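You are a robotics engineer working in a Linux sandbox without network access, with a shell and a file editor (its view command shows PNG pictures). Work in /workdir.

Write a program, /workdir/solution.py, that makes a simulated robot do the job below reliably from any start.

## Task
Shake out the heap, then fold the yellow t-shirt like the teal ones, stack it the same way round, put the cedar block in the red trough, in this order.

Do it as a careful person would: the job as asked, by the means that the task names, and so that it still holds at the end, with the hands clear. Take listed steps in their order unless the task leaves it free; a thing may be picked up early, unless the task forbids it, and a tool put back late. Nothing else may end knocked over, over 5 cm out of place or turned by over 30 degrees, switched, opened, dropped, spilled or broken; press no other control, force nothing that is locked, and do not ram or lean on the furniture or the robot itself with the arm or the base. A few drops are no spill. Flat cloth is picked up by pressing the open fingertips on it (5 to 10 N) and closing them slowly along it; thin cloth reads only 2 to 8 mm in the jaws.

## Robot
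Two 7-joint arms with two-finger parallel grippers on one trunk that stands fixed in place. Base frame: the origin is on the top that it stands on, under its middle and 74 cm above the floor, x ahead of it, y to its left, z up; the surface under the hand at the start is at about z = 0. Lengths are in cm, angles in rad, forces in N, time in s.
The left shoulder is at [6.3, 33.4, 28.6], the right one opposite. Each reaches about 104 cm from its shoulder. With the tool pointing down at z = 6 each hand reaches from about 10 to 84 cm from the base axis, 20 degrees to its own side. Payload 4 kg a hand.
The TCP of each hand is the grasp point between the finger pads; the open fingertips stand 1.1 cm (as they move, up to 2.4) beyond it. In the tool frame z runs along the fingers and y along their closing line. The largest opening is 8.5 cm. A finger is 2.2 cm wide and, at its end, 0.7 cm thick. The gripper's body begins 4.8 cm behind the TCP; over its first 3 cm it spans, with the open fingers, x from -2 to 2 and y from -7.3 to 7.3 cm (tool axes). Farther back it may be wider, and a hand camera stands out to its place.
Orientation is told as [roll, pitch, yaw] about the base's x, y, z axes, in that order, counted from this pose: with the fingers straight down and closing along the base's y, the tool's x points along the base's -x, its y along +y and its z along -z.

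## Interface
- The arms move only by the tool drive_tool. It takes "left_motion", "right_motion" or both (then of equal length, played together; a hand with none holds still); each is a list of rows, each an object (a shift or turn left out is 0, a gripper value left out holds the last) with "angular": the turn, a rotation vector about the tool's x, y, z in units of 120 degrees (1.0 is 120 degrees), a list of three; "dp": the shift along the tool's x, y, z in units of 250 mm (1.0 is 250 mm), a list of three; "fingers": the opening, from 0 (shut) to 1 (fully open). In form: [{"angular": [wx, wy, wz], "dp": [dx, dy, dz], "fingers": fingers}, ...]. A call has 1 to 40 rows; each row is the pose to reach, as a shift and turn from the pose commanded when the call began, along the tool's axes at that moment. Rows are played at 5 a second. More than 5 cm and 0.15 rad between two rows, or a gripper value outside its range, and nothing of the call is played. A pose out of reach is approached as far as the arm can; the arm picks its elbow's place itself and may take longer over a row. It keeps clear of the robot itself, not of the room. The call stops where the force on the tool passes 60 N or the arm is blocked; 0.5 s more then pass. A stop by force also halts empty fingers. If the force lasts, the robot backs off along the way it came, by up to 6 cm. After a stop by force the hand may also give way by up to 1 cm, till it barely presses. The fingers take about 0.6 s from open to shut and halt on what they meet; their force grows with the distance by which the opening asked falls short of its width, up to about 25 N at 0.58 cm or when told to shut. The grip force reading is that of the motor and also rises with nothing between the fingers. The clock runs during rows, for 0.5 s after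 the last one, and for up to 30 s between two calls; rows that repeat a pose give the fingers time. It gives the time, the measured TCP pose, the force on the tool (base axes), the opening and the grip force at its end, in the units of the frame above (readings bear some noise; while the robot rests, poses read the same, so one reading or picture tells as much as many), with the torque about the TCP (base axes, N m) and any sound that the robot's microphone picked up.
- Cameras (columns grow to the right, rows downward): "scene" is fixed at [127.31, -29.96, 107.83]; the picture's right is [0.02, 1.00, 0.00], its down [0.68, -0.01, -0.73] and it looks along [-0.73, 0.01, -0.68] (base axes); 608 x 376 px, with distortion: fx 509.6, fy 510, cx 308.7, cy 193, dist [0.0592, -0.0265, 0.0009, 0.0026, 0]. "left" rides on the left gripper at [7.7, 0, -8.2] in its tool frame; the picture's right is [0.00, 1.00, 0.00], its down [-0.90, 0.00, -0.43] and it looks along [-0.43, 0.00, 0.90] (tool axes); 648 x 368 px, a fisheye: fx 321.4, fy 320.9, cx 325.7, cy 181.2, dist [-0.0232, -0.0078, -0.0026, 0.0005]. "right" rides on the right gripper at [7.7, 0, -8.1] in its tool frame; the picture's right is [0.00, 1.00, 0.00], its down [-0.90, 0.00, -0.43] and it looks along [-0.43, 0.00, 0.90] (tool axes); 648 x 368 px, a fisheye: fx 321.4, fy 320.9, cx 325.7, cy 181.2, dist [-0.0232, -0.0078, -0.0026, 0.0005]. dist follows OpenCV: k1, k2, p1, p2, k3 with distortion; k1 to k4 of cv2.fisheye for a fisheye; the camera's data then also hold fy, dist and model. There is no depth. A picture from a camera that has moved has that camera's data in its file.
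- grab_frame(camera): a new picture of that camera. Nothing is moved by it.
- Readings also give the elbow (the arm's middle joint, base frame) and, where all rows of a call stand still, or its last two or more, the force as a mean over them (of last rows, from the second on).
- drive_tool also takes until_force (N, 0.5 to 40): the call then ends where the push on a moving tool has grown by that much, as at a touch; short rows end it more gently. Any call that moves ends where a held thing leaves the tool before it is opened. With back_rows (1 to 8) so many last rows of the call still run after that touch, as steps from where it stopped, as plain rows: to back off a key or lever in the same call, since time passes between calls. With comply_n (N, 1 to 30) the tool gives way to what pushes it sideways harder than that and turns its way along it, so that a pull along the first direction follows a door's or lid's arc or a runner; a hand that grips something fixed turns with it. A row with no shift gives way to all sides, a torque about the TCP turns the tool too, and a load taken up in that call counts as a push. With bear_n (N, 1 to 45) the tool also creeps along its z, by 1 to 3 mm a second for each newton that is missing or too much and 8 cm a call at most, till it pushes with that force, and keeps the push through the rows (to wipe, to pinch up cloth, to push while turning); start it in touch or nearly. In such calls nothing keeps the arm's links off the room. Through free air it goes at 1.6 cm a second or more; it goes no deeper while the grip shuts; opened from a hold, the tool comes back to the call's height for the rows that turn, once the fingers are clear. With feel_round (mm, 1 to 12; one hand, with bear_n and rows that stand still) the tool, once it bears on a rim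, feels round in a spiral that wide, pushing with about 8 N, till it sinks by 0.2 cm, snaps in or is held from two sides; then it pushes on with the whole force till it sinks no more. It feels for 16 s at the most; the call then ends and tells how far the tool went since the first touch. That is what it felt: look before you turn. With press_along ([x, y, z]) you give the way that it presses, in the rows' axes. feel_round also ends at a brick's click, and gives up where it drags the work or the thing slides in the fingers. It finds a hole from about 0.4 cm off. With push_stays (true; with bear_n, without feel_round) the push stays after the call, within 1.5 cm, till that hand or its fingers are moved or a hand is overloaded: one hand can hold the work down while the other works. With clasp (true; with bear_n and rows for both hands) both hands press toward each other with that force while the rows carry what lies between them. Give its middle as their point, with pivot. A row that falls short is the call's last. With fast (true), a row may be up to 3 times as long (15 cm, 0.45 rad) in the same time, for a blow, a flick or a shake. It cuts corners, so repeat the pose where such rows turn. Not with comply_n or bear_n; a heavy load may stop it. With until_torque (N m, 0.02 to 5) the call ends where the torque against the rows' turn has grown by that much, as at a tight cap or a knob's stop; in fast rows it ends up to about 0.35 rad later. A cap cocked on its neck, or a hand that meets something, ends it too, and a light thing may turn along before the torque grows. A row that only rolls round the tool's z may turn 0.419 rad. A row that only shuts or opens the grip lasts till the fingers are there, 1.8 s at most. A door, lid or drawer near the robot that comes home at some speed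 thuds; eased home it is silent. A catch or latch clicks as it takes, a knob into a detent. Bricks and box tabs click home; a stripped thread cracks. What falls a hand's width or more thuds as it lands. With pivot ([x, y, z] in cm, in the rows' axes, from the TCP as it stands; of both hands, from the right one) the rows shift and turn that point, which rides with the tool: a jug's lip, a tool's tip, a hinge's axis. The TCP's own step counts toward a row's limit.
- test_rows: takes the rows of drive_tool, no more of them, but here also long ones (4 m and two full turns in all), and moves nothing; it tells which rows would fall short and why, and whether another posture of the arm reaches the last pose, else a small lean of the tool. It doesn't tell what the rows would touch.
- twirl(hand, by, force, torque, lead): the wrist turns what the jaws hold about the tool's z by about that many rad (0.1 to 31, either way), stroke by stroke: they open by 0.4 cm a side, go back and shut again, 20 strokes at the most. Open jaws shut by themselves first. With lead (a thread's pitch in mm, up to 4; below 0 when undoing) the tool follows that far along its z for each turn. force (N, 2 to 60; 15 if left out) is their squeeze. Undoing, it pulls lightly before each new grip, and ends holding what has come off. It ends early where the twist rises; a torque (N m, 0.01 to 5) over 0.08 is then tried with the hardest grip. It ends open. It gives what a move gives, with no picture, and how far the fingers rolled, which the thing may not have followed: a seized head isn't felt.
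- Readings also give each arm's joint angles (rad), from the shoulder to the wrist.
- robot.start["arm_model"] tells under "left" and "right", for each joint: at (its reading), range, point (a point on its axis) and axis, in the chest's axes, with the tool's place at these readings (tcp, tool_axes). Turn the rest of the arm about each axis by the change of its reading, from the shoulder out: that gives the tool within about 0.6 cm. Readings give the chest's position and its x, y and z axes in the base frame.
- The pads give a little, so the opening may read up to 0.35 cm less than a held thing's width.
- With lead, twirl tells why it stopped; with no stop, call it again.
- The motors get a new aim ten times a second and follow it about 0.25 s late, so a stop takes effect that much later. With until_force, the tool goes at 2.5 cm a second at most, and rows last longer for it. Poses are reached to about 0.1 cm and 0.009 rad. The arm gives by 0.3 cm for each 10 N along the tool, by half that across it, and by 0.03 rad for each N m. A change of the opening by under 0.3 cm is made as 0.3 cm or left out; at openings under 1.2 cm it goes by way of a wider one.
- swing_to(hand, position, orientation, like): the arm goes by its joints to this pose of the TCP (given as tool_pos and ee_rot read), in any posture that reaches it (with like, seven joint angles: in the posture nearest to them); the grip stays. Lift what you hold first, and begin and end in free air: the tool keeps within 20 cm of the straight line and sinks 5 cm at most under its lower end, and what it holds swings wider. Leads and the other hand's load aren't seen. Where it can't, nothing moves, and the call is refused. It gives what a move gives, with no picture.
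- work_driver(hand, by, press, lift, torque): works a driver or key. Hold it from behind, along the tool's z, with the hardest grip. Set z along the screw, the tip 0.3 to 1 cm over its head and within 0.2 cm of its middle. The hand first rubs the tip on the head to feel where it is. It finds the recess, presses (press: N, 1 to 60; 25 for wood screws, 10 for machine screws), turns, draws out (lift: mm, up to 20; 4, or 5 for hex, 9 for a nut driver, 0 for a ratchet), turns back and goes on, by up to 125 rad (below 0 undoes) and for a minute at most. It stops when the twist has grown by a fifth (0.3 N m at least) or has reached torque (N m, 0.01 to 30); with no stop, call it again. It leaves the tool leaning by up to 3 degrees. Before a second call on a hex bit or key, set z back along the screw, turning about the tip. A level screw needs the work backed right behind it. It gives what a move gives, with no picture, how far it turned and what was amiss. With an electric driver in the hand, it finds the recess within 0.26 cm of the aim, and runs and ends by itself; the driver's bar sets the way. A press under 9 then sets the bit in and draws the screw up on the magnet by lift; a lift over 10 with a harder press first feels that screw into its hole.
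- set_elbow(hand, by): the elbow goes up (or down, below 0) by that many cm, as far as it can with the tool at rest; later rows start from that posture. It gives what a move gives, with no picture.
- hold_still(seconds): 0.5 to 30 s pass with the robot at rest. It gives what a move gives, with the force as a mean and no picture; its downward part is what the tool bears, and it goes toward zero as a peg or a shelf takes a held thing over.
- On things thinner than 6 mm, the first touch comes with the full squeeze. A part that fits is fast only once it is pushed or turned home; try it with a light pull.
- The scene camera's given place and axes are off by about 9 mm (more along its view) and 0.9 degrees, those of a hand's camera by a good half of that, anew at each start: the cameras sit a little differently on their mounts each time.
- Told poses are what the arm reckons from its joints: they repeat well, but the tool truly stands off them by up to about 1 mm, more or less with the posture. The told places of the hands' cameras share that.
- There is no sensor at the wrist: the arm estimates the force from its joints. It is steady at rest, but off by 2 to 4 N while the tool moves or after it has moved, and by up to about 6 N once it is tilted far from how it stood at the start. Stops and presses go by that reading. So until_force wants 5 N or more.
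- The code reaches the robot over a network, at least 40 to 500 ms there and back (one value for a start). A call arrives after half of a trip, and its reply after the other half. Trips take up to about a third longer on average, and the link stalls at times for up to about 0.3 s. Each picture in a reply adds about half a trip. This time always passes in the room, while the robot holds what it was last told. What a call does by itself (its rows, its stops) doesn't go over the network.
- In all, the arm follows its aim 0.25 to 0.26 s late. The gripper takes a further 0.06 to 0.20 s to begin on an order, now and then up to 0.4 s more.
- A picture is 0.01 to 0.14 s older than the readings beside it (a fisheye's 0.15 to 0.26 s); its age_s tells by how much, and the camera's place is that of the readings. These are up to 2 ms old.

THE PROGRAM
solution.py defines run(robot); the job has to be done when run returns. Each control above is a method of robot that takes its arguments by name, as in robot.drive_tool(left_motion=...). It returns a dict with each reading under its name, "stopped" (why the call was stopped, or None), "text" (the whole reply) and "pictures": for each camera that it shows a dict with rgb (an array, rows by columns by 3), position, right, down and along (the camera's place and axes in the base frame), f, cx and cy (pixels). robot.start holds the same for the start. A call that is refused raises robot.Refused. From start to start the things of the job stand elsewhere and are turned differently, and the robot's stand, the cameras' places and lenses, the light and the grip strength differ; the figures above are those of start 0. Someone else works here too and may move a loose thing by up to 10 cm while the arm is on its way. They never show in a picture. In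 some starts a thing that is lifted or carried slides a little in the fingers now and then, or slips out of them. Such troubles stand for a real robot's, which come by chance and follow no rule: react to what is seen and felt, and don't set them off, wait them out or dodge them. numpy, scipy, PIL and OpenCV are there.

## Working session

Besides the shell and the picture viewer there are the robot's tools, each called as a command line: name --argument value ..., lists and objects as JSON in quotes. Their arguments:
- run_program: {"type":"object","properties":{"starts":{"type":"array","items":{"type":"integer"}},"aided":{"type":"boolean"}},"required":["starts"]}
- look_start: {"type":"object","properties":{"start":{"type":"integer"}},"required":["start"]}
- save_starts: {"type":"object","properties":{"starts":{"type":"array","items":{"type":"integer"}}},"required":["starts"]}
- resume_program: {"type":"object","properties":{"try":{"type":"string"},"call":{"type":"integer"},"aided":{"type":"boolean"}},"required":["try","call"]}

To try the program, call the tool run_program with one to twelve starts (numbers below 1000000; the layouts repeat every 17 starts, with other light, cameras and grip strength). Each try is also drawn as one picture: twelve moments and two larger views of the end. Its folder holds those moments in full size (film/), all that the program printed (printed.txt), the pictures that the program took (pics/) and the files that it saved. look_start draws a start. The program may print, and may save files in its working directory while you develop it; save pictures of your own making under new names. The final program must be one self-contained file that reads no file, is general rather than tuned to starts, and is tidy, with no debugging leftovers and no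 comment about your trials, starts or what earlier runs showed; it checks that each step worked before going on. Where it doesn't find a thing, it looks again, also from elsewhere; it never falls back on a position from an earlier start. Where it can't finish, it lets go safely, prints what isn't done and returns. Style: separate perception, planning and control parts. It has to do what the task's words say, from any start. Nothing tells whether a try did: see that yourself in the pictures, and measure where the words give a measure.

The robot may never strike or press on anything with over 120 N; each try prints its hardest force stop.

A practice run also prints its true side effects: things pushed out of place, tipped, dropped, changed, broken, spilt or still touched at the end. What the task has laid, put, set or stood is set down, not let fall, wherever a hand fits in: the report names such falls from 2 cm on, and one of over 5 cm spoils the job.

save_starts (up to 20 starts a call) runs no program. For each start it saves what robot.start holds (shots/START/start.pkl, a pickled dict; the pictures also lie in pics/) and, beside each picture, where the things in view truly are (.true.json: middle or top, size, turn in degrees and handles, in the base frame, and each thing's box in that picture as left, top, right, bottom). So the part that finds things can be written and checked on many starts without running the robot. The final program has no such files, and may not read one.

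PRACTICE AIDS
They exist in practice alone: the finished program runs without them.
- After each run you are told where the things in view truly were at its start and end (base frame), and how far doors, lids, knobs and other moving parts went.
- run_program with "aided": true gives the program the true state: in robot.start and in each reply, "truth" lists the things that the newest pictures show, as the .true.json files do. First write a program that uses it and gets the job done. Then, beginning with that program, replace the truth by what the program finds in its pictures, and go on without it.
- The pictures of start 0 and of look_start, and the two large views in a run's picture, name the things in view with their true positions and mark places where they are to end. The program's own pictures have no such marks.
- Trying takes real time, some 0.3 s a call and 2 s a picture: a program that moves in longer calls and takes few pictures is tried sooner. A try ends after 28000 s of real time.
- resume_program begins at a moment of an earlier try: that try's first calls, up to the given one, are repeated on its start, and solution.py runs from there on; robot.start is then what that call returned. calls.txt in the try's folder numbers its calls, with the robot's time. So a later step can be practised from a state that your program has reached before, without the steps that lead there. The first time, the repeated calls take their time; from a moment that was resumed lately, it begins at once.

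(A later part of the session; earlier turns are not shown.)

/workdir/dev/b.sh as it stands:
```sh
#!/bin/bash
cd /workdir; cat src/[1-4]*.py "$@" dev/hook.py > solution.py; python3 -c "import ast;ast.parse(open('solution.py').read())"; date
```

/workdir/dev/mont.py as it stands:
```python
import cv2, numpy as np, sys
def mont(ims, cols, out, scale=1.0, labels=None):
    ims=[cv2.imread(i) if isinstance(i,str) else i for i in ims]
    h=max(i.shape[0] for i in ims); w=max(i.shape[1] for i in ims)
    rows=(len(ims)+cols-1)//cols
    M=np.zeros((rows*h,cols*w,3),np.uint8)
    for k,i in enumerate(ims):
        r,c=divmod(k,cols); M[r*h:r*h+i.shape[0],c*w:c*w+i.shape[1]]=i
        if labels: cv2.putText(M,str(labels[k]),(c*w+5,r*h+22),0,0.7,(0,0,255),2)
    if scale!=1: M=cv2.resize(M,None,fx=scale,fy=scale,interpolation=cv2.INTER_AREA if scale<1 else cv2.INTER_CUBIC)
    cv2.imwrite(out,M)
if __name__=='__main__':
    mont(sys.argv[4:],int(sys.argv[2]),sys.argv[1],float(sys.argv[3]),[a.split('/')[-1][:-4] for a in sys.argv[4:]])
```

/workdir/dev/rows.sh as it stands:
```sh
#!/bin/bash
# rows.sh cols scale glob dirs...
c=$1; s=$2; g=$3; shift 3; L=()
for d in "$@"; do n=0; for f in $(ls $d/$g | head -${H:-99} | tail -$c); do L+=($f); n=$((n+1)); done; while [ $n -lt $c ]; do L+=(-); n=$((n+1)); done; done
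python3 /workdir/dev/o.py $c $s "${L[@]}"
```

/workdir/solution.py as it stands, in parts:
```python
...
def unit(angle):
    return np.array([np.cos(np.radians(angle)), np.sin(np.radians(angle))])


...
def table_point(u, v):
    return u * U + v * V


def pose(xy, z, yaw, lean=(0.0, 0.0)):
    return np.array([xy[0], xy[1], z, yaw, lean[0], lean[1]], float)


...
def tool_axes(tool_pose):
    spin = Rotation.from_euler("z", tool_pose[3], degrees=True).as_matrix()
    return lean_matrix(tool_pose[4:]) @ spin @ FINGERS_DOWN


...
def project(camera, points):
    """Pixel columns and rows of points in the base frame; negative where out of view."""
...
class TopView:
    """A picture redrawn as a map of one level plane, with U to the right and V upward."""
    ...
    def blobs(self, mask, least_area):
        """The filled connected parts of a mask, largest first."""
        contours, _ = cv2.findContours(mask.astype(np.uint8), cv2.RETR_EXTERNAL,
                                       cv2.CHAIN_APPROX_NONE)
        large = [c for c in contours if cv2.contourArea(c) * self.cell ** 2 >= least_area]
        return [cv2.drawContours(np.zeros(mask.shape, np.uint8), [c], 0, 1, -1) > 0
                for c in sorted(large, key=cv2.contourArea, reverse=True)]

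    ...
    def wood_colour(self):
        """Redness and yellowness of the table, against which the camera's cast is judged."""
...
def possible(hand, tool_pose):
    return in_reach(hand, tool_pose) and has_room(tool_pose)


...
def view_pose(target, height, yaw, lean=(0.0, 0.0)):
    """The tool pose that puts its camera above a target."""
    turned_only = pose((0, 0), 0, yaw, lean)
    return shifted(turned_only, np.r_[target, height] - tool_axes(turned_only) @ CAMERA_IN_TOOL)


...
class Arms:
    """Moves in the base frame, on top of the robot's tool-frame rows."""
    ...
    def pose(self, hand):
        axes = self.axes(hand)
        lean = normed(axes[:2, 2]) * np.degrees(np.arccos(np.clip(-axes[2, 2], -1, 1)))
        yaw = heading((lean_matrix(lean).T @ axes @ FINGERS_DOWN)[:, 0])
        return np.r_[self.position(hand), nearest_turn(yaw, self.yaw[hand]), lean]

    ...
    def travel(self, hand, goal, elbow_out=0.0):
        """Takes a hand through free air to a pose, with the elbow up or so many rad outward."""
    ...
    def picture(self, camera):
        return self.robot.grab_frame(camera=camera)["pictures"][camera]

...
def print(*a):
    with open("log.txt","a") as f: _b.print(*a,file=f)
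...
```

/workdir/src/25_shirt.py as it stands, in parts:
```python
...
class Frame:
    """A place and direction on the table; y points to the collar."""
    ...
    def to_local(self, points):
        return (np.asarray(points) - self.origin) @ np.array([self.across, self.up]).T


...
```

View /workdir/dev/m0.png

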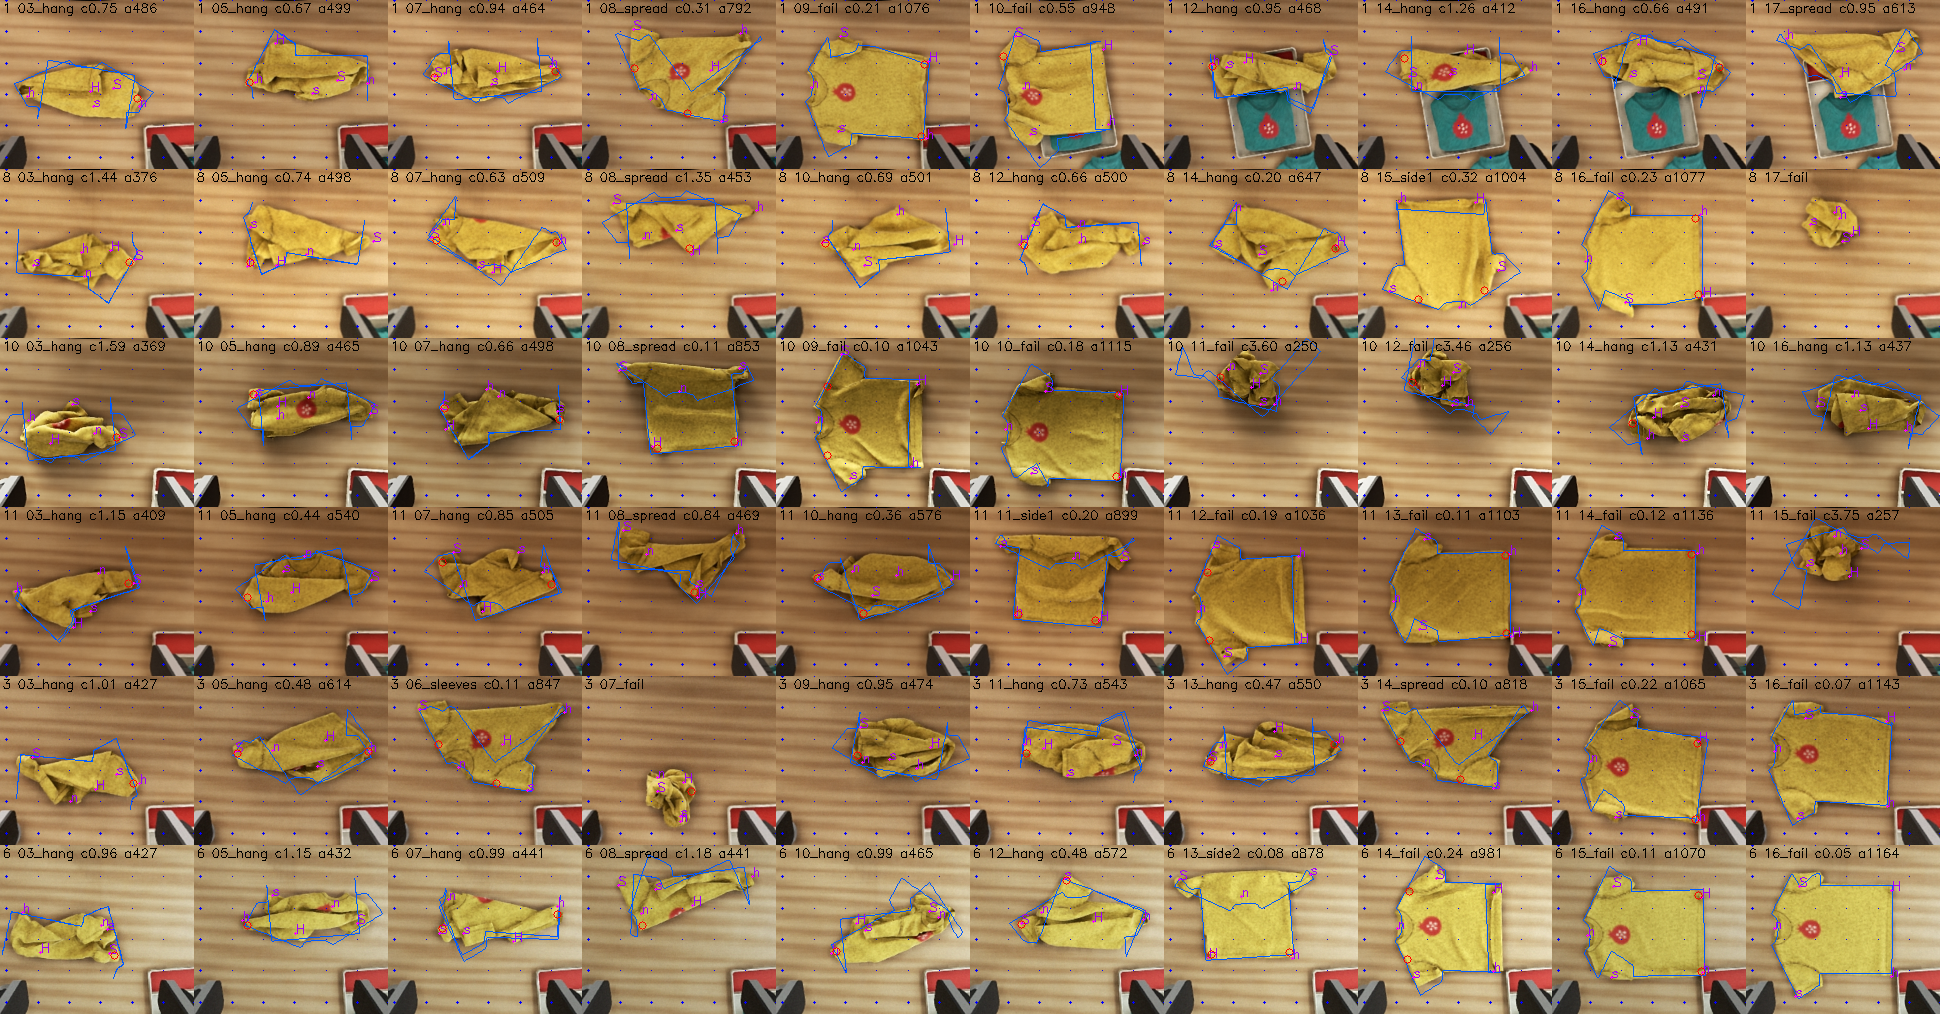

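```bash
cd /workdir && grep -B2 -m2 "FAIL a hand" runs/012_start0/log.txt | cut -c1-330; grep -h -B1 "FAIL a hand" runs/012*/log.txt | grep -o "!!.*" | cut -c1-110 | sort | uniq -c; for k in 3 8 10 11; do echo == $k; grep -B7 -m1 "FAIL the cloth" runs/012_start$k/log.txt | sed -E 's/ q\[[^]]*\]//g' | cut -c1-230; done; echo; grep -h -E "^(one|two)" runs/012*/log.txt | sed -E 's/one (left|right)//; s/two//; s/\].*//; s/\[//' | tr -d '\n'; echo; grep -h -o "!!.*" runs/012*/log.txt | sed -E 's/[0-9]+/N/g' | cut -c1-100 | sort | uniq -c
```

```text
#47 drive t137 w653 l[41.9,5.2,40.9] f[-2.6,-0.1,0.9] o0.26 g18 q[0.4,-0.5,2.0] r[26.0,-10.8,41.1] f[0.3,-0.4,2.8] o0.29 g24 q[0.8,-0.0,-1.6]
#48 drive t141 w688 l[33.5,13.5,6.0] f[-2.4,-0.1,3.5] o0.26 g18 q[0.5,-0.1,2.0] r[15.7,-0.6,4.4] f[0.0,0.2,1.8] o0.29 g25 q[1.5,-0.0,-2.7] !! left hand out of reach, approached as far as the arm can: row 16 (row 16: joint 4 at its end (1 is at the shoulder); short by 3.0 cm and 0.0 rad)
FAIL a hand fell short of its goal
--
#61 drive t180 w808 l[42.2,5.5,41.1] f[-1.4,-1.3,1.8] o0.26 g25 q[0.5,-0.3,-1.2] r[25.6,-11.2,41.0] f[0.1,-2.5,3.1] o0.32 g25 q[0.4,-0.4,0.6]
#62 drive t184 w841 l[33.8,14.0,5.8] f[-2.1,-0.8,2.3] o0.26 g24 q[0.3,-0.2,-1.0] r[15.4,-0.8,4.6] f[1.7,0.6,3.4] o0.32 g25 q[1.4,-0.1,-0.5] !! left hand out of reach, approached as far as the arm can: row 16 (row 16: joint 4 at its end (1 is at the shoulder); short by 2.7 cm and 0.0 rad)
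FAIL a hand fell short of its goal
     16 !! left hand out of reach, approached as far as the arm can: row 16 (row 16: joint 4 at its end (1 is at the s
     19 !! left hand out of reach, approached as far as the arm can: row 5 (row 5: joint 4, 6 at its end (1 is at the 
== 3
IT 2 sleeves area 847 cost 0.11 len 46.5
#40 swing t121 w511 r[34.2,-11.8,20.0] f[0.7,0.4,2.4] o8.49 g0
#41 swing t129 w520 l[30.0,10.2,20.0] f[1.7,1.3,0.4] o3.24 g0
#42 drive t130 w524 l[30.0,10.1,3.0] f[1.4,-0.5,1.1] o3.24 g0 r[34.2,-11.9,3.0] f[0.8,-1.6,1.4] o3.24 g0
#43 drive t133 w540 l[30.0,10.1,2.6] f[1.6,0.2,7.3] o0.0 g12 r[34.3,-11.9,2.6] f[1.4,-0.4,6.2] o0.23 g23
#44 drive t136 w561 l[41.9,5.2,40.7] f[1.2,0.5,-0.3] o0.0 g12 r[26.1,-10.7,40.8] f[0.9,-2.0,0.1] o0.23 g23
two [0.0, 0.23] 22.4
FAIL the cloth is not in the fingers
== 8
IT 8 fail area 1077 cost 0.23 len 37.9
#112 swing t297 w1391 r[38.6,-24.3,19.9] f[-0.7,-0.5,-1.4] o8.52 g0
#113 swing t301 w1394 l[55.1,-6.4,20.0] f[0.3,0.2,2.0] o4.05 g0
#114 drive t303 w1398 l[55.1,-6.3,2.9] f[0.0,-0.2,1.1] o3.24 g0 r[38.7,-24.4,3.8] f[-1.0,-4.9,18.4] o3.39 g4
#115 drive t305 w1412 l[55.1,-6.5,2.7] f[-0.9,0.0,8.1] o0.21 g37 r[38.5,-24.2,3.0] f[-2.8,0.2,1.4] o0.0 g12
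#116 drive t308 w1430 l[42.6,5.7,41.7] f[-0.6,-0.7,-0.4] o0.21 g37 r[25.5,-11.6,42.1] f[-0.7,0.2,0.3] o0.0 g12
two [0.21, 0.0] 24.3
FAIL the cloth is not in the fingers
== 10
IT 5 fail area 1115 cost 0.18 len 38.2
#80 swing t232 w991 r[35.7,-27.4,20.0] f[0.1,0.0,-1.8] o8.53 g0
#81 swing t236 w996 l[54.4,-9.6,20.0] f[-0.5,0.8,0.6] o4.04 g0
#82 drive t238 w1001 l[54.5,-9.5,3.0] f[-0.9,0.5,1.3] o3.25 g0 r[35.9,-27.6,3.7] f[-1.2,-4.2,17.6] o3.44 g4
#83 drive t240 w1019 l[54.5,-9.6,2.6] f[-1.5,0.8,7.3] o0.24 g22 r[35.8,-27.4,2.8] f[0.1,0.4,0.1] o0.0 g10
#84 drive t244 w1047 l[43.2,6.2,41.8] f[-1.1,0.4,0.6] o0.24 g21 r[24.7,-12.0,42.0] f[-0.3,-1.4,-3.3] o0.0 g10
two [0.24, 0.0] 25.8
FAIL the cloth is not in the fingers
== 11
#123 drive t355 w1468 l[54.7,-5.2,2.6] f[0.3,-0.3,6.6] o0.36 g4 r[36.6,-23.3,2.6] f[-1.6,0.0,7.0] o0.44 g5
#124 drive t358 w1485 l[43.0,6.3,41.6] f[1.2,-1.8,0.4] o0.24 g31 r[25.2,-11.9,41.9] f[-0.1,-0.5,0.7] o0.44 g4
two [0.24, 0.44] 25.5
#125 drive t359 w1496 l[44.2,7.3,41.8] f[2.0,0.2,1.0] o0.24 g31 r[23.8,-13.0,41.9] f[-1.3,-0.3,0.7] o0.0 g25 !! stopped in row 3 (right hand): the force on the tool changed by as much as was asked; the commanded pose now lies on t
stretched 27.1
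#126 drive t360 w1501 l[43.5,6.7,42.0] f[1.8,0.4,1.3] o0.24 g31 r[24.4,-12.4,42.0] f[-2.7,0.6,1.5] o0.0 g25
#127 drive t363 w1520 l[43.5,6.8,41.9] f[0.9,0.9,0.6] o0.27 g31 r[24.4,-12.5,42.1] f[-1.3,0.9,1.1] o0.0 g25
FAIL the cloth is not in the fingers

 0.35 0.26 0.19, 0.26 0.26, 0.29 0.26, 0.32 0.29, 0.29 0.19, 0.26 0.25 0.43 0.25 0.25, 0.36 0.22, 0.25 0.22, 0.22 0.29 0.32 0.29 0.14, 0.4 0.28 0.28 0.32 0.28, 0.36 0.28, 0.32 0.24, 0.24 0.24, 0.0 0.56 0.36 0.65 0.24 0.24 0.24, 0.41 0.41 0.27, 0.32 0.24, 0.41 0.24, 0.2 0.24, 0.2 0.24, 0.44 0.48 0.32 0.36, 0.24 0.24, 0.32 0.32, 0.32 0.32, 0.24 0.32, 0.28 0.37 0.32 0.23, 0.37 0.0, 0.23 0.39 0.55 0.32 0.23, 0.23 0.21, 0.28 0.32, 0.23 0.39 0.35 0.31, 0.31 0.23, 0.23 0.27, 0.23 0.27, 0.23 0.31, 0.23 0.4 0.29 0.29, 0.29 0.25, 0.29 0.25, 0.25 0.43, 0.29 0.36, 0.25 0.55 0.28 0.55 0.21, 0.28 0.39 0.23 0.28, 0.23 0.39, 0.23 0.28, 0.23 0.23, 0.28 0.36 0.28 0.32, 0.24 0.2, 0.2 0.36, 0.24 0.36, 0.24 0.16, 0.24 0.39 0.24 0.15 0.39, 0.24 0.27 0.27 0.33 0.27, 0.48 0.24, 0.36 0.21, 0.0 0.68 0.27 0.24 0.2, 0.24 0.24, 0.27 0.24 0.36 0.32 0.41, 0.24 0.32, 0.32
     16 !! left hand out of reach, approached as far as the arm can: row N (row N: joint N at its end (N is 
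     38 !! left hand out of reach, approached as far as the arm can: row N (row N: joint N, N at its end (N 
     28 !! stopped in row N (left hand): the force on the tool changed by as much as was asked; the commande
      1 !! stopped in row N (left hand): the held thing left the tool; the commanded pose is now the measure
     26 !! stopped in row N (right hand): the force on the tool changed by as much as was asked; the command
      1 !! stopped in row N (right hand): the force on the tool passed its limit at N N (the readings are fr
      1 !! stopped in row N (right hand): the held thing left the tool; the commanded pose is now the measur
```

```bash
cd /workdir && WIN=28,22,25,26 dev/rows.sh 4 1.0 's*right*.pkl' runs/012_start{2,4,7}; grep -h -B2 "^two" runs/012*/log.txt | grep -o "o0\.[0-9]* g[0-9]*" | awk '{print $2}' | sort -V | uniq -c | tr -s ' \n' ' '
```

```text
 5 g3 12 g4 7 g5 6 g6 4 g7 3 g8 10 g9 6 g10 3 g11 5 g12 4 g13 1 g14 3 g15 6 g16 3 g17 9 g18 5 g19 4 g20 8 g21 7 g22 9 g23 8 g24 8 g25 6 g26 16 g27 7 g28 13 g29 4 g30 9 g31 5 g32 2 g34 8 g37 2 g38 8 g39 3 g40 9 g41 
```

View /workdir/dev/m0.png

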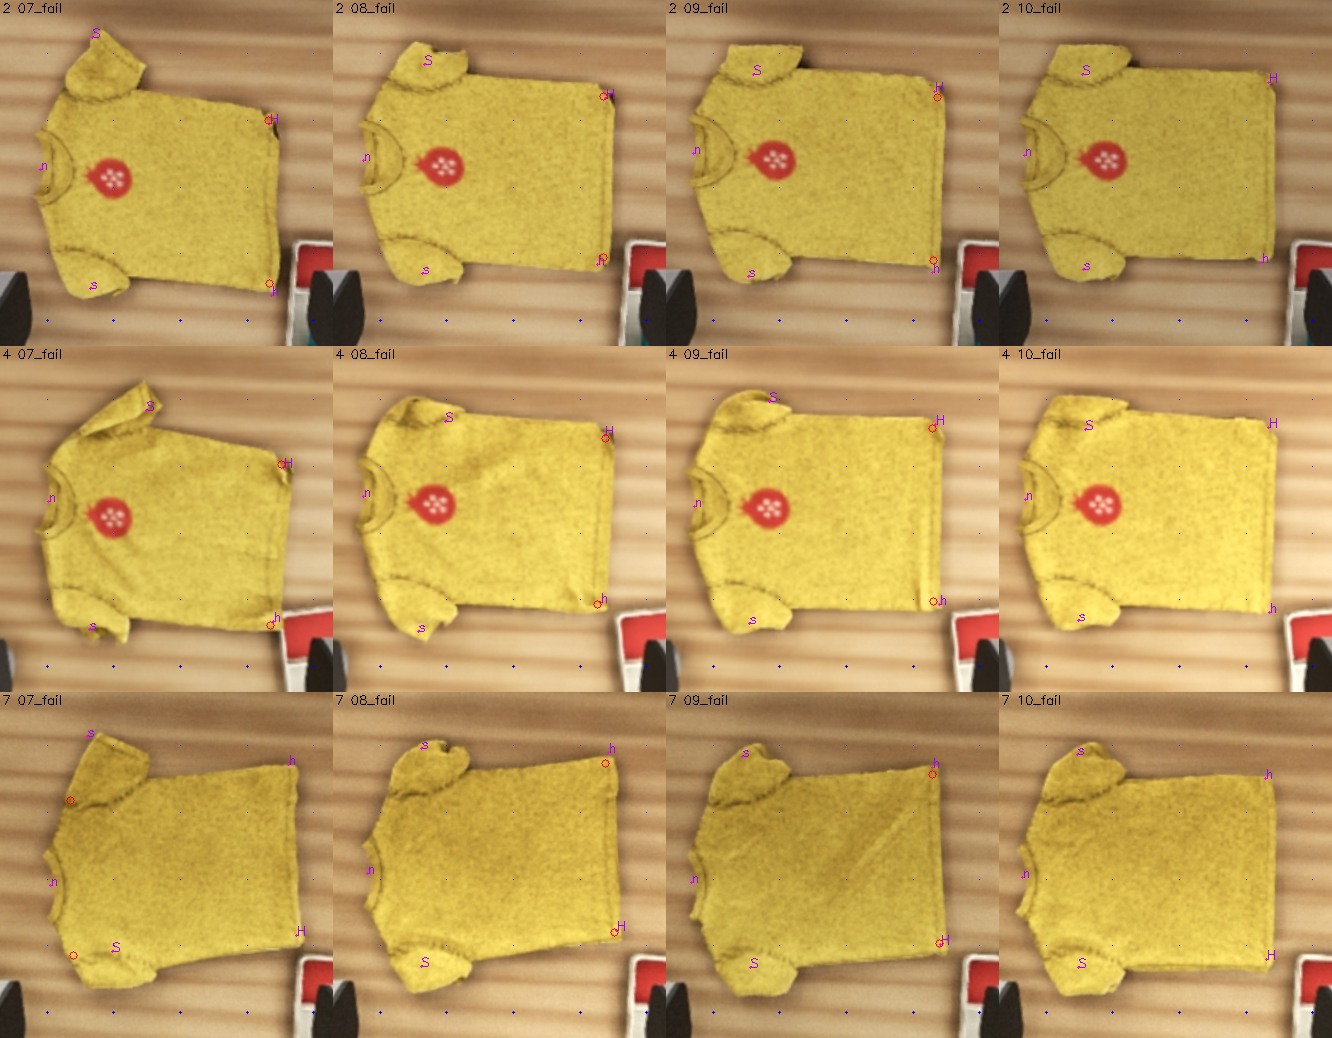

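```bash
cd /workdir && WIN=28,24,26,26 python3 dev/o.py 3 1.1 runs/012_start10/s08*l runs/012_start11/s11*l runs/012_start6/s13*l runs/012_start10/s09*l runs/012_start11/s12*l runs/012_start6/s14*l; grep -E "SHOT (9|12|14) " runs/012_start{10,11,6}/log.txt | grep fail | cut -c1-200
```

```text
runs/012_start10/log.txt:#65 SHOT 9 right fail [[35.6, -22.5, 2.2], [55.4, -5.4, 2.6], [45.1, 18.4, 0.9], [19.0, -11.7, 0.1]] [24.0, 8.7, 0.2] 0.85 2.7
runs/012_start10/log.txt:#98 SHOT 12 right fail [[43.1, -2.6, 0.6], [42.2, 7.1, 7.6], [47.6, 7.6, 0.5], [40.2, 0.4, 0.1]] [41.1, 17.0, 0.3] 0.21 7.6
runs/012_start11/log.txt:#90 SHOT 12 right fail [[53.1, -4.5, 0.6], [33.8, -24.1, 1.0], [13.7, -10.4, 2.1], [35.9, 16.8, 0.8]] [18.1, 5.8, 0.3] 0.84 2.3
runs/012_start11/log.txt:#119 SHOT 14 right fail [[56.2, -6.4, 1.1], [36.6, -25.8, 0.4], [15.7, -7.1, 0.1], [41.1, 15.4, 0.1]] [20.5, 11.1, 0.2] 0.91 3.6
runs/012_start6/log.txt:#101 SHOT 14 right fail [[36.0, -22.2, 2.3], [54.0, -4.3, 1.5], [44.0, 11.6, 0.1], [16.6, -5.6, 1.7]] [23.9, 9.2, 0.2] 0.82 3.3
```

View /workdir/dev/m0.png

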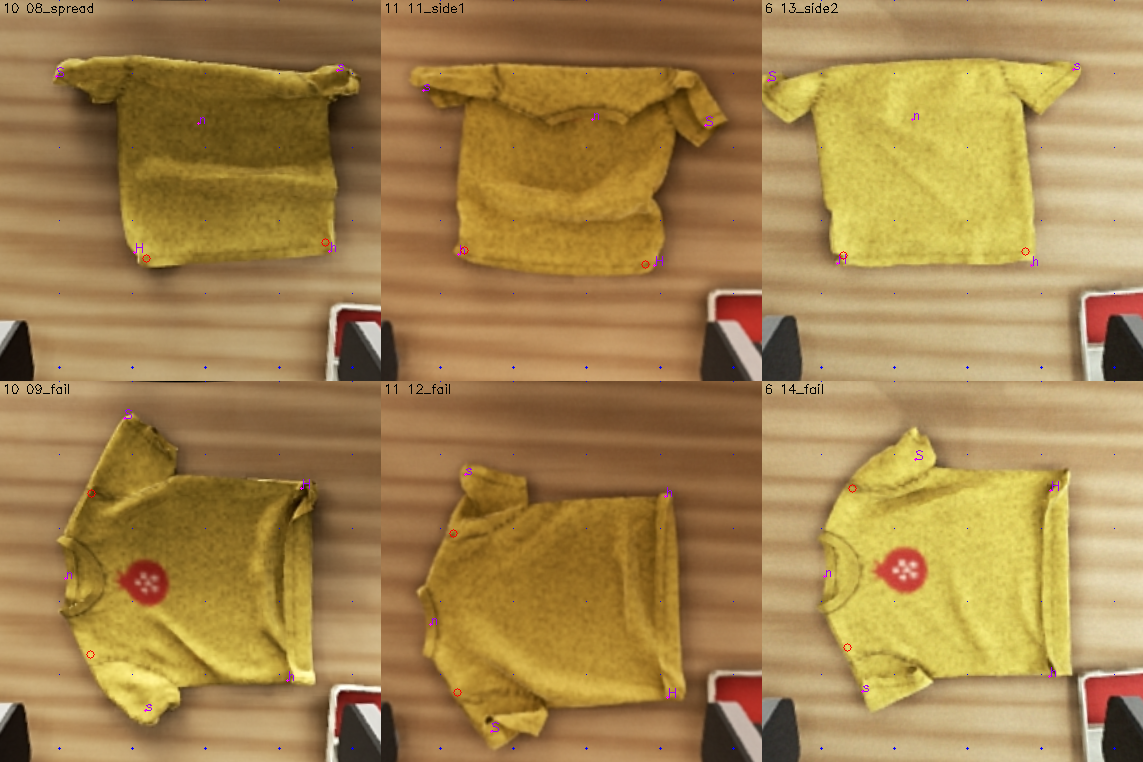

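```bash
cd /workdir && cat > src/22_things.py <<'EOF'
def find_teal(view):
    """The pile's mask and the place of the print on its top shirt."""
    wood_red, _ = view.wood_colour()
    piles = view.blobs(view.lit & (view.redness < wood_red - 0.5), 150.0)
    if not piles:
        return None, None
    prints = view.blobs(piles[0] & (view.redness > wood_red), 8.0)
    return piles[0], view.xy[prints[0]].mean(axis=0) if prints else None


def remounted(camera, error):
    """The camera's data after a shift and a turn, both given in its own axes."""
    axes = np.column_stack([camera[axis] for axis in ("right", "down", "along")])
    right, down, along = (axes @ Rotation.from_rotvec(error[3:], degrees=True).as_matrix()).T
    return {**camera, "position": camera["position"] + axes @ error[:3],
            "right": right, "down": down, "along": along}


def fit_mount(sightings):
    """A camera's mounting error, from (camera, place) sightings of one landmark.

    Also gives the landmark and the mean misfit in pixels.
    """
    def misfit(numbers):
        return np.concatenate([np.subtract(project(remounted(camera, numbers[:6]), numbers[6:]),
                                           project(camera, place)) for camera, place in sightings])

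    best = optimize.least_squares(lambda numbers: np.r_[misfit(numbers), 1.5 * numbers[:6]],
                                  np.r_[np.zeros(6), sightings[0][1]], loss="soft_l1").x
    return best[:6], best[6:], float(abs(misfit(best)).mean())


EOF
cat > dev/c1.py <<'EOF'
SIGHTS=((150,(10,-6),(0,0,34)),(60,(0,0),(2,-14,20)),(0,(0,-20),(0,0,13)),(70,(-20,0),(-2,8,16)),(150,(0,0),(-2,16,28)),(150,(0,0),(2,-16,20)),(230,(10,18),(0,0,12)),(240,(12,12),(-2,18,36)),(295,(-14,10),(1,0,24)))
def run(robot):
    A=Arms(robot); robot.tag="raw"
    v=TopView(robot.start["pictures"]["scene"],table_point(45,5),(42,35),4); m,p=find_teal(v); c=np.r_[v.xy[m].mean(0),4.5]; S=[]
    for yaw,lean,pt in SIGHTS:
        P=pose((0,0),0,yaw,lean); P[:3]=c-tool_axes(P)@pt
        if not possible("right",P): print("skip",yaw); continue
        A.travel("right",P); cam=A.picture("right"); m,p=find_teal(TopView(cam,c[:2],22,4.5))
        if p is not None: c=np.r_[p,4.5]; S.append((cam,c))
    e,l,r=fit_mount(S); print("MOUNT",len(S),np.round(e,2),np.round(l,2),round(r,2))
    A.travel("right",view_pose(c[:2]+8*U+4*V,44,150,18*unit(-30))); A.picture("right")
    b=robot.all["cedar block"]["centre"][:2]
    A.travel("right",pose(b,12,150)); A.picture("right")
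EOF
dev/b.sh dev/c1.py; python3 - <<'EOF'
import pickle,glob
exec(open('/workdir/solution.py').read().split('# ---- development hook')[0])
R=[]
for f in glob.glob('/workdir/shots/*/pics/*scene*.true.json'):
    import json; T=json.load(open(f)); T=T if isinstance(T,list) else T.get('things',T)
    for t in T:
        if t['name']=='drawer tray':
            y=[v for k,v in t.items() if 'yaw' in k or 'turn' in k][0]; c=np.array(t['centre'][:2]); a=unit(y); b=unit(y+90)
            R.append([q for s in (-1,1) for q in ((c+s*12*a+16*b)@U,(c+s*12*a+16*b)@V)])
R=np.array(R); print(len(R),R.min(0).round(1),R.max(0).round(1))
for c in ([31.5,-50.5,4.5],[36,-48.5,4.5],[33.6,-47,4.5]):
    o=[]
    for yaw,lean,pt in SIGHTS:
        P=pose((0,0),0,yaw,lean); P[:3]=c-tool_axes(P)@pt; o.append((int(possible("right",P)),*P[:3].round().astype(int).tolist()))
    print(o)
EOF
```

```text
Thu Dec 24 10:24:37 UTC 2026
20 [40.9  6.7 64.3  7.1] [48.5 12.7 72.4 13.8]
[(1, 26, -47, 38), (1, 20, -42, 24), (0, 32, -46, 17), (1, 43, -55, 17), (1, 41, -38, 32), (1, 22, -63, 24), (1, 29, -54, 16), (1, 10, -47, 38), (1, 38, -56, 27)]
[(1, 30, -45, 38), (1, 25, -40, 24), (0, 36, -44, 17), (1, 48, -53, 17), (1, 46, -36, 32), (1, 26, -61, 24), (1, 34, -52, 16), (1, 14, -45, 38), (1, 42, -54, 27)]
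[(1, 28, -43, 38), (1, 22, -38, 24), (0, 34, -43, 17), (1, 45, -52, 17), (1, 43, -34, 32), (1, 24, -60, 24), (1, 32, -51, 16), (1, 12, -44, 38), (1, 40, -52, 27)]
```

```bash
cd /workdir && sed -i 's/(0,(0,-20),(0,0,13))/(15,(0,-18),(0,0,13))/; s/(240,(12,12),(-2,18,36))/(240,(-6,12),(-2,16,34))/' dev/c1.py && dev/b.sh dev/c1.py
```

```text
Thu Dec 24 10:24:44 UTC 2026
```

run_program --starts '[0,1,2,7,10,11,13,15]' --aided true

```text
start 0: the program ran to its end; ended at 54 s after 22 calls; force stops 0; side effects: none; picture: runs/013_start0/film.png
truly, at the start (base frame, cm): yellow t-shirt middle [9.9, -18.3, 3.0], its own corners (two of the hem, then the upper outer ends) [[12.6, -13.1, 0.2], [17.9, -17.0, 0.2], [15.9, -23.7, 0.2], [6.3, -18.2, 0.1]], the middle of its top edge [13.7, -21.8, 3.8], 21% lying open; cedar block middle [54.4, -55.9, 1.2], turned 173.0 degrees; red trough top [46.8, -35.9, 0.4], turned -50.0 degrees; folded teal t-shirt middle [34.6, -46.7, 3.4], turned -49.0 degrees; folded teal t-shirt middle [34.6, -46.0, 1.4], turned -51.0 degrees; drawer tray middle [37.6, -43.7, 0.9], turned -50.0 degrees; orange napkin middle [69.7, -45.9, 1.8], its own corners [[69.0, -43.9, 0.1], [78.8, -40.4, 0.1], [62.8, -51.3, 4.0], [59.1, -54.5, 0.1]], 22% lying open
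truly, at the end (base frame, cm): yellow t-shirt middle [9.9, -18.3, 3.0], its own corners (two of the hem, then the upper outer ends) [[12.6, -13.1, 0.2], [17.9, -17.0, 0.2], [15.9, -23.7, 0.2], [6.3, -18.2, 0.1]], the middle of its top edge [13.7, -21.8, 3.8], 21% lying open; cedar block middle [54.4, -55.9, 1.2], turned 173.0 degrees; red trough top [46.8, -35.9, 0.4], turned -50.0 degrees; orange napkin middle [69.7, -45.9, 1.8], its own corners [[69.0, -43.9, 0.1], [78.8, -40.4, 0.1], [62.8, -51.3, 4.0], [59.1, -54.5, 0.1]], 22% lying open; folded teal t-shirt middle [34.6, -46.7, 3.4], turned -49.0 degrees; drawer tray middle [37.6, -43.7, 0.9], turned -50.0 degrees; folded teal t-shirt middle [34.6, -46.0, 1.4], turned -51.0 degrees

start 1: the program ran to its end; ended at 59 s after 22 calls; force stops 0; side effects: none; picture: runs/013_start1/film.png
truly, at the start (base frame, cm): yellow t-shirt middle [11.1, -18.0, 3.5], its own corners (two of the hem, then the upper outer ends) [[15.8, -10.2, 1.5], [9.0, -15.2, 0.2], [1.0, -17.8, 0.1], [20.2, -21.5, 0.4]], the middle of its top edge [7.9, -26.9, 0.4], 22% lying open; cedar block middle [55.5, -59.1, 1.2], turned 116.0 degrees; red trough top [44.3, -35.5, 0.4], turned -42.0 degrees; folded teal t-shirt middle [33.6, -48.0, 3.4], turned -41.0 degrees; folded teal t-shirt middle [33.6, -47.1, 1.4], turned -43.0 degrees; drawer tray middle [36.2, -44.5, 0.9], turned -42.0 degrees; orange napkin middle [69.7, -45.9, 1.8], its own corners [[69.0, -43.9, 0.1], [78.8, -40.4, 0.1], [62.8, -51.3, 4.0], [59.1, -54.5, 0.1]], 22% lying open
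truly, at the end (base frame, cm): yellow t-shirt middle [11.1, -18.0, 3.5], its own corners (two of the hem, then the upper outer ends) [[15.8, -10.2, 1.5], [9.0, -15.2, 0.2], [1.0, -17.8, 0.1], [20.2, -21.5, 0.4]], the middle of its top edge [7.9, -26.9, 0.4], 22% lying open; cedar block middle [55.5, -59.1, 1.2], turned 116.0 degrees; red trough top [44.3, -35.5, 0.4], turned -42.0 degrees; orange napkin middle [69.7, -45.9, 1.8], its own corners [[69.0, -43.9, 0.1], [78.8, -40.4, 0.1], [62.8, -51.3, 4.0], [59.1, -54.5, 0.1]], 22% lying open; folded teal t-shirt middle [33.6, -48.0, 3.4], turned -41.0 degrees; drawer tray middle [36.2, -44.5, 0.9], turned -42.0 degrees; folded teal t-shirt middle [33.6, -47.1, 1.4], turned -43.0 degrees

start 2: the program ran to its end; ended at 57 s after 22 calls; force stops 0; side effects: none; picture: runs/013_start2/film.png
truly, at the start (base frame, cm): yellow t-shirt middle [9.9, -18.3, 3.0], its own corners (two of the hem, then the upper outer ends) [[12.6, -13.1, 0.2], [17.9, -17.0, 0.2], [15.9, -23.7, 0.2], [6.3, -18.2, 0.1]], the middle of its top edge [13.7, -21.8, 3.8], 21% lying open; cedar block middle [48.9, -64.8, 1.2], turned 130.0 degrees; red trough top [46.2, -36.3, 0.4], turned -49.0 degrees; folded teal t-shirt middle [34.1, -47.4, 3.4], turned -48.0 degrees; folded teal t-shirt middle [34.2, -46.7, 1.4], turned -50.0 degrees; drawer tray middle [37.1, -44.3, 0.9], turned -49.0 degrees; orange napkin middle [69.7, -45.9, 1.8], its own corners [[69.0, -43.9, 0.1], [78.8, -40.4, 0.1], [62.8, -51.3, 4.0], [59.1, -54.5, 0.1]], 22% lying open
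truly, at the end (base frame, cm): yellow t-shirt middle [9.9, -18.3, 3.0], its own corners (two of the hem, then the upper outer ends) [[12.6, -13.1, 0.2], [17.9, -17.0, 0.2], [15.9, -23.7, 0.2], [6.3, -18.2, 0.1]], the middle of its top edge [13.7, -21.8, 3.8], 21% lying open; cedar block middle [48.9, -64.8, 1.2], turned 130.0 degrees; red trough top [46.2, -36.3, 0.4], turned -49.0 degrees; folded teal t-shirt middle [34.1, -47.4, 3.4], turned -48.0 degrees; folded teal t-shirt middle [34.2, -46.7, 1.4], turned -50.0 degrees; drawer tray middle [37.1, -44.3, 0.9], turned -49.0 degrees; orange napkin middle [69.7, -45.9, 1.8], its own corners [[69.0, -43.9, 0.1], [78.8, -40.4, 0.1], [62.8, -51.3, 4.0], [59.1, -54.5, 0.1]], 22% lying open

start 7: the program ran to its end; ended at 59 s after 22 calls; force stops 0; side effects: none; picture: runs/013_start7/film.png
truly, at the start (base frame, cm): yellow t-shirt middle [11.1, -18.0, 3.5], its own corners (two of the hem, then the upper outer ends) [[15.8, -10.2, 1.5], [9.0, -15.2, 0.2], [1.0, -17.8, 0.1], [20.2, -21.5, 0.4]], the middle of its top edge [7.9, -26.9, 0.4], 22% lying open; cedar block middle [56.2, -59.7, 1.2], turned 103.0 degrees; red trough top [45.3, -37.7, 0.4], turned -47.0 degrees; folded teal t-shirt middle [33.5, -49.0, 3.4], turned -46.0 degrees; folded teal t-shirt middle [33.5, -48.3, 1.4], turned -49.0 degrees; drawer tray middle [36.4, -45.8, 0.9], turned -47.0 degrees
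truly, at the end (base frame, cm): yellow t-shirt middle [11.1, -18.0, 3.5], its own corners (two of the hem, then the upper outer ends) [[15.8, -10.2, 1.5], [9.0, -15.2, 0.2], [1.0, -17.8, 0.1], [20.2, -21.5, 0.4]], the middle of its top edge [7.9, -26.9, 0.4], 22% lying open; cedar block middle [56.2, -59.7, 1.2], turned 103.0 degrees; red trough top [45.3, -37.7, 0.4], turned -47.0 degrees; orange napkin middle [69.7, -45.9, 1.8], its own corners [[69.0, -43.9, 0.1], [78.8, -40.4, 0.1], [62.8, -51.3, 4.0], [59.1, -54.5, 0.1]], 22% lying open; folded teal t-shirt middle [33.5, -49.0, 3.4], turned -46.0 degrees; drawer tray middle [36.4, -45.8, 0.9], turned -47.0 degrees; folded teal t-shirt middle [33.5, -48.3, 1.4], turned -49.0 degrees

start 10: the program ran to its end; ended at 57 s after 22 calls; force stops 0; side effects: none; picture: runs/013_start10/film.png
truly, at the start (base frame, cm): yellow t-shirt middle [11.1, -18.0, 3.5], its own corners (two of the hem, then the upper outer ends) [[15.8, -10.2, 1.5], [9.0, -15.2, 0.2], [1.0, -17.8, 0.1], [20.2, -21.5, 0.4]], the middle of its top edge [7.9, -26.9, 0.4], 22% lying open; cedar block middle [53.1, -55.7, 1.2], turned 109.0 degrees; red trough top [44.4, -38.7, 0.4], turned -49.0 degrees; folded teal t-shirt middle [32.3, -49.8, 3.4], turned -47.0 degrees; folded teal t-shirt middle [32.4, -49.1, 1.4], turned -50.0 degrees; drawer tray middle [35.3, -46.7, 0.9], turned -49.0 degrees; orange napkin middle [69.7, -45.9, 1.8], its own corners [[69.0, -43.9, 0.1], [78.8, -40.4, 0.1], [62.8, -51.3, 4.0], [59.1, -54.5, 0.1]], 22% lying open
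truly, at the end (base frame, cm): yellow t-shirt middle [11.1, -18.0, 3.5], its own corners (two of the hem, then the upper outer ends) [[15.8, -10.2, 1.5], [9.0, -15.2, 0.2], [1.0, -17.8, 0.1], [20.2, -21.5, 0.4]], the middle of its top edge [7.9, -26.9, 0.4], 22% lying open; cedar block middle [53.1, -55.7, 1.2], turned 109.0 degrees; red trough top [44.4, -38.7, 0.4], turned -49.0 degrees; orange napkin middle [69.7, -45.9, 1.8], its own corners [[69.0, -43.9, 0.1], [78.8, -40.4, 0.1], [62.8, -51.3, 4.0], [59.1, -54.5, 0.1]], 22% lying open; drawer tray middle [35.3, -46.7, 0.9], turned -49.0 degrees; folded teal t-shirt middle [32.3, -49.8, 3.4], turned -47.0 degrees; folded teal t-shirt middle [32.4, -49.1, 1.4], turned -50.0 degrees

start 11: the program ran to its end; ended at 55 s after 22 calls; force stops 0; side effects: none; picture: runs/013_start11/film.png
truly, at the start (base frame, cm): yellow t-shirt middle [11.1, -18.0, 3.5], its own corners (two of the hem, then the upper outer ends) [[15.8, -10.2, 1.5], [9.0, -15.2, 0.2], [1.0, -17.8, 0.1], [20.2, -21.5, 0.4]], the middle of its top edge [7.9, -26.9, 0.4], 22% lying open; cedar block middle [55.2, -58.7, 1.2], turned 122.0 degrees; red trough top [46.6, -37.5, 0.4], turned -45.0 degrees; folded teal t-shirt middle [35.2, -49.3, 3.4], turned -44.0 degrees; folded teal t-shirt middle [35.2, -48.5, 1.4], turned -47.0 degrees; drawer tray middle [37.9, -46.0, 0.9], turned -45.0 degrees; orange napkin middle [69.7, -45.9, 1.8], its own corners [[69.0, -43.9, 0.1], [78.8, -40.4, 0.1], [62.8, -51.3, 4.0], [59.1, -54.5, 0.1]], 22% lying open
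truly, at the end (base frame, cm): yellow t-shirt middle [11.1, -18.0, 3.5], its own corners (two of the hem, then the upper outer ends) [[15.8, -10.2, 1.5], [9.0, -15.2, 0.2], [1.0, -17.8, 0.1], [20.2, -21.5, 0.4]], the middle of its top edge [7.9, -26.9, 0.4], 22% lying open; cedar block middle [55.2, -58.7, 1.2], turned 122.0 degrees; red trough top [46.6, -37.5, 0.4], turned -45.0 degrees; orange napkin middle [69.7, -45.9, 1.8], its own corners [[69.0, -43.9, 0.1], [78.8, -40.4, 0.1], [62.8, -51.3, 4.0], [59.1, -54.5, 0.1]], 22% lying open; folded teal t-shirt middle [35.2, -49.3, 3.4], turned -44.0 degrees; drawer tray middle [37.9, -46.0, 0.9], turned -45.0 degrees; folded teal t-shirt middle [35.2, -48.5, 1.4], turned -47.0 degrees

start 13: the program ran to its end; ended at 54 s after 22 calls; force stops 0; side effects: none; picture: runs/013_start13/film.png
truly, at the start (base frame, cm): yellow t-shirt middle [11.1, -18.0, 3.5], its own corners (two of the hem, then the upper outer ends) [[15.8, -10.2, 1.5], [9.0, -15.2, 0.2], [1.0, -17.8, 0.1], [20.2, -21.5, 0.4]], the middle of its top edge [7.9, -26.9, 0.4], 22% lying open; cedar block middle [56.6, -59.7, 1.2], turned 158.0 degrees; red trough top [45.8, -37.5, 0.4], turned -46.0 degrees; folded teal t-shirt middle [34.4, -49.2, 3.4], turned -44.0 degrees; folded teal t-shirt middle [34.4, -48.4, 1.4], turned -47.0 degrees; drawer tray middle [37.2, -46.0, 0.9], turned -46.0 degrees; orange napkin middle [69.7, -45.9, 1.8], its own corners [[69.0, -43.9, 0.1], [78.8, -40.4, 0.1], [62.8, -51.3, 4.0], [59.1, -54.5, 0.1]], 22% lying open
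truly, at the end (base frame, cm): yellow t-shirt middle [11.1, -18.0, 3.5], its own corners (two of the hem, then the upper outer ends) [[15.8, -10.2, 1.5], [9.0, -15.2, 0.2], [1.0, -17.8, 0.1], [20.2, -21.5, 0.4]], the middle of its top edge [7.9, -26.9, 0.4], 22% lying open; cedar block middle [56.6, -59.7, 1.2], turned 158.0 degrees; red trough top [45.8, -37.5, 0.4], turned -46.0 degrees; orange napkin middle [69.7, -45.9, 1.8], its own corners [[69.0, -43.9, 0.1], [78.8, -40.4, 0.1], [62.8, -51.3, 4.0], [59.1, -54.5, 0.1]], 22% lying open; folded teal t-shirt middle [34.4, -49.2, 3.4], turned -44.0 degrees; drawer tray middle [37.2, -46.0, 0.9], turned -46.0 degrees; folded teal t-shirt middle [34.4, -48.4, 1.4], turned -47.0 degrees

start 15: the program ran to its end; ended at 56 s after 22 calls; force stops 0; side effects: none; picture: runs/013_start15/film.png
truly, at the start (base frame, cm): yellow t-shirt middle [11.1, -18.0, 3.5], its own corners (two of the hem, then the upper outer ends) [[15.8, -10.2, 1.5], [9.0, -15.2, 0.2], [1.0, -17.8, 0.1], [20.2, -21.5, 0.4]], the middle of its top edge [7.9, -26.9, 0.4], 22% lying open; cedar block middle [48.5, -63.0, 1.2], turned 169.0 degrees; red trough top [44.3, -37.3, 0.4], turned -48.0 degrees; folded teal t-shirt middle [32.3, -48.4, 3.4], turned -47.0 degrees; folded teal t-shirt middle [32.3, -47.7, 1.4], turned -50.0 degrees; drawer tray middle [35.2, -45.3, 0.9], turned -48.0 degrees; orange napkin middle [69.7, -45.9, 1.8], its own corners [[69.0, -43.9, 0.1], [78.8, -40.4, 0.1], [62.8, -51.3, 4.0], [59.1, -54.5, 0.1]], 22% lying open
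truly, at the end (base frame, cm): yellow t-shirt middle [11.1, -18.0, 3.5], its own corners (two of the hem, then the upper outer ends) [[15.8, -10.2, 1.5], [9.0, -15.2, 0.2], [1.0, -17.8, 0.1], [20.2, -21.5, 0.4]], the middle of its top edge [7.9, -26.9, 0.4], 22% lying open; cedar block middle [48.5, -63.0, 1.2], turned 169.0 degrees; red trough top [44.3, -37.3, 0.4], turned -48.0 degrees; folded teal t-shirt middle [32.3, -48.4, 3.4], turned -47.0 degrees; folded teal t-shirt middle [32.3, -47.7, 1.4], turned -50.0 degrees; drawer tray middle [35.2, -45.3, 0.9], turned -48.0 degrees; orange napkin middle [69.7, -45.9, 1.8], its own corners [[69.0, -43.9, 0.1], [78.8, -40.4, 0.1], [62.8, -51.3, 4.0], [59.1, -54.5, 0.1]], 22% lying open
```

```bash
cd /workdir && grep -E "MOUNT|skip|CRASH" runs/013*/log.txt | cut -c5-; python3 dev/o.py 4 0.7 runs/013_start*/s10*l runs/013_start*/s11*l; cat > dev/t2.py <<'EOF'
import pickle,glob
for f in sorted(glob.glob('/workdir/src/[123]*.py')): exec(open(f).read())
M={}
for d in sorted(glob.glob('/workdir/runs/013_start*')):
    S=[];T={}
    for f in sorted(glob.glob(d+'/s0*.pkl')):
        D=pickle.load(open(f,'rb')); cam=D['cam']
        for t in D['truth']:
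            if t['name']!='folded teal t-shirt' or t['centre'][2]>3: T[t['name']]=t
        m,p=find_teal(TopView(cam,(34,-49),22,4.5))
        if p is not None: S.append((cam,np.r_[p,4.5]))
    e,l,r=fit_mount(S); M[d]=(e,T); t=T['folded teal t-shirt']; y=[v for k,v in t.items() if 'yaw' in k or 'turn' in k][0]
    print(d[-7:],Frame(t['centre'][:2],unit(y+90)).to_local(l[:2]).round(2),l[2].round(2))
pickle.dump(M,open('/workdir/dev/mounts.pkl','wb')); print(T['folded teal t-shirt'],T['cedar block'],T['red trough'])
EOF
python3 dev/t2.py
```

```text
/013_start0/log.txt:MOUNT 9 [-0.71  0.42 -0.57 -0.   -0.23 -0.6 ] [ 32.75 -48.72   4.29] 0.22
/013_start1/log.txt:MOUNT 9 [ 0.16  0.18 -0.63 -0.16  0.37  0.58] [ 32.04 -50.21   4.29] 0.22
/013_start10/log.txt:MOUNT 9 [ 0.    0.14 -0.1  -0.19 -0.2  -0.26] [ 30.45 -51.8    4.41] 0.17
/013_start11/log.txt:MOUNT 9 [ 0.23  0.17 -0.18 -0.14  0.42 -0.16] [ 33.47 -51.31   4.44] 0.21
/013_start13/log.txt:MOUNT 9 [ 0.56  0.34 -0.35 -0.52  0.44 -0.15] [ 32.68 -51.26   4.39] 0.16
/013_start15/log.txt:MOUNT 9 [ 0.41 -0.47 -0.37  0.1   0.2  -0.33] [ 30.49 -50.45   4.35] 0.2
/013_start2/log.txt:MOUNT 9 [-0.25  0.38 -0.17 -0.25  0.04  0.12] [ 32.31 -49.46   4.39] 0.13
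/013_start7/log.txt:MOUNT 9 [-0.21 -0.08  0.27  0.56 -0.29 -0.51] [ 31.8  -51.03   4.36] 0.35
_start0 [ 0.31 -2.73] 4.28
_start1 [ 0.27 -2.69] 4.27
start10 [ 0.2  -2.72] 4.41
start11 [ 0.15 -2.65] 4.45
start13 [ 0.19 -2.69] 4.36
start15 [ 0.27 -2.72] 4.35
_start2 [ 0.33 -2.7 ] 4.39
_start7 [ 0.29 -2.64] 4.38
{'name': 'folded teal t-shirt', 'centre': [33.5, -49.0, 3.4], 'size': [18.0, 19.9, 2.0], 'yaw': -46.0, 'tilt': 0, 'foot_top_z': [2.4, 4.5]} {'name': 'cedar block', 'centre': [56.2, -59.7, 1.2], 'size': [5.0, 3.6, 2.4], 'yaw': 103.0, 'tilt': 0, 'foot_top_z': [0.0, 2.4]} {'name': 'red trough', 'top': [45.3, -37.7, 0.4], 'size': [22.8, 6.8], 'yaw': -47.0}
```

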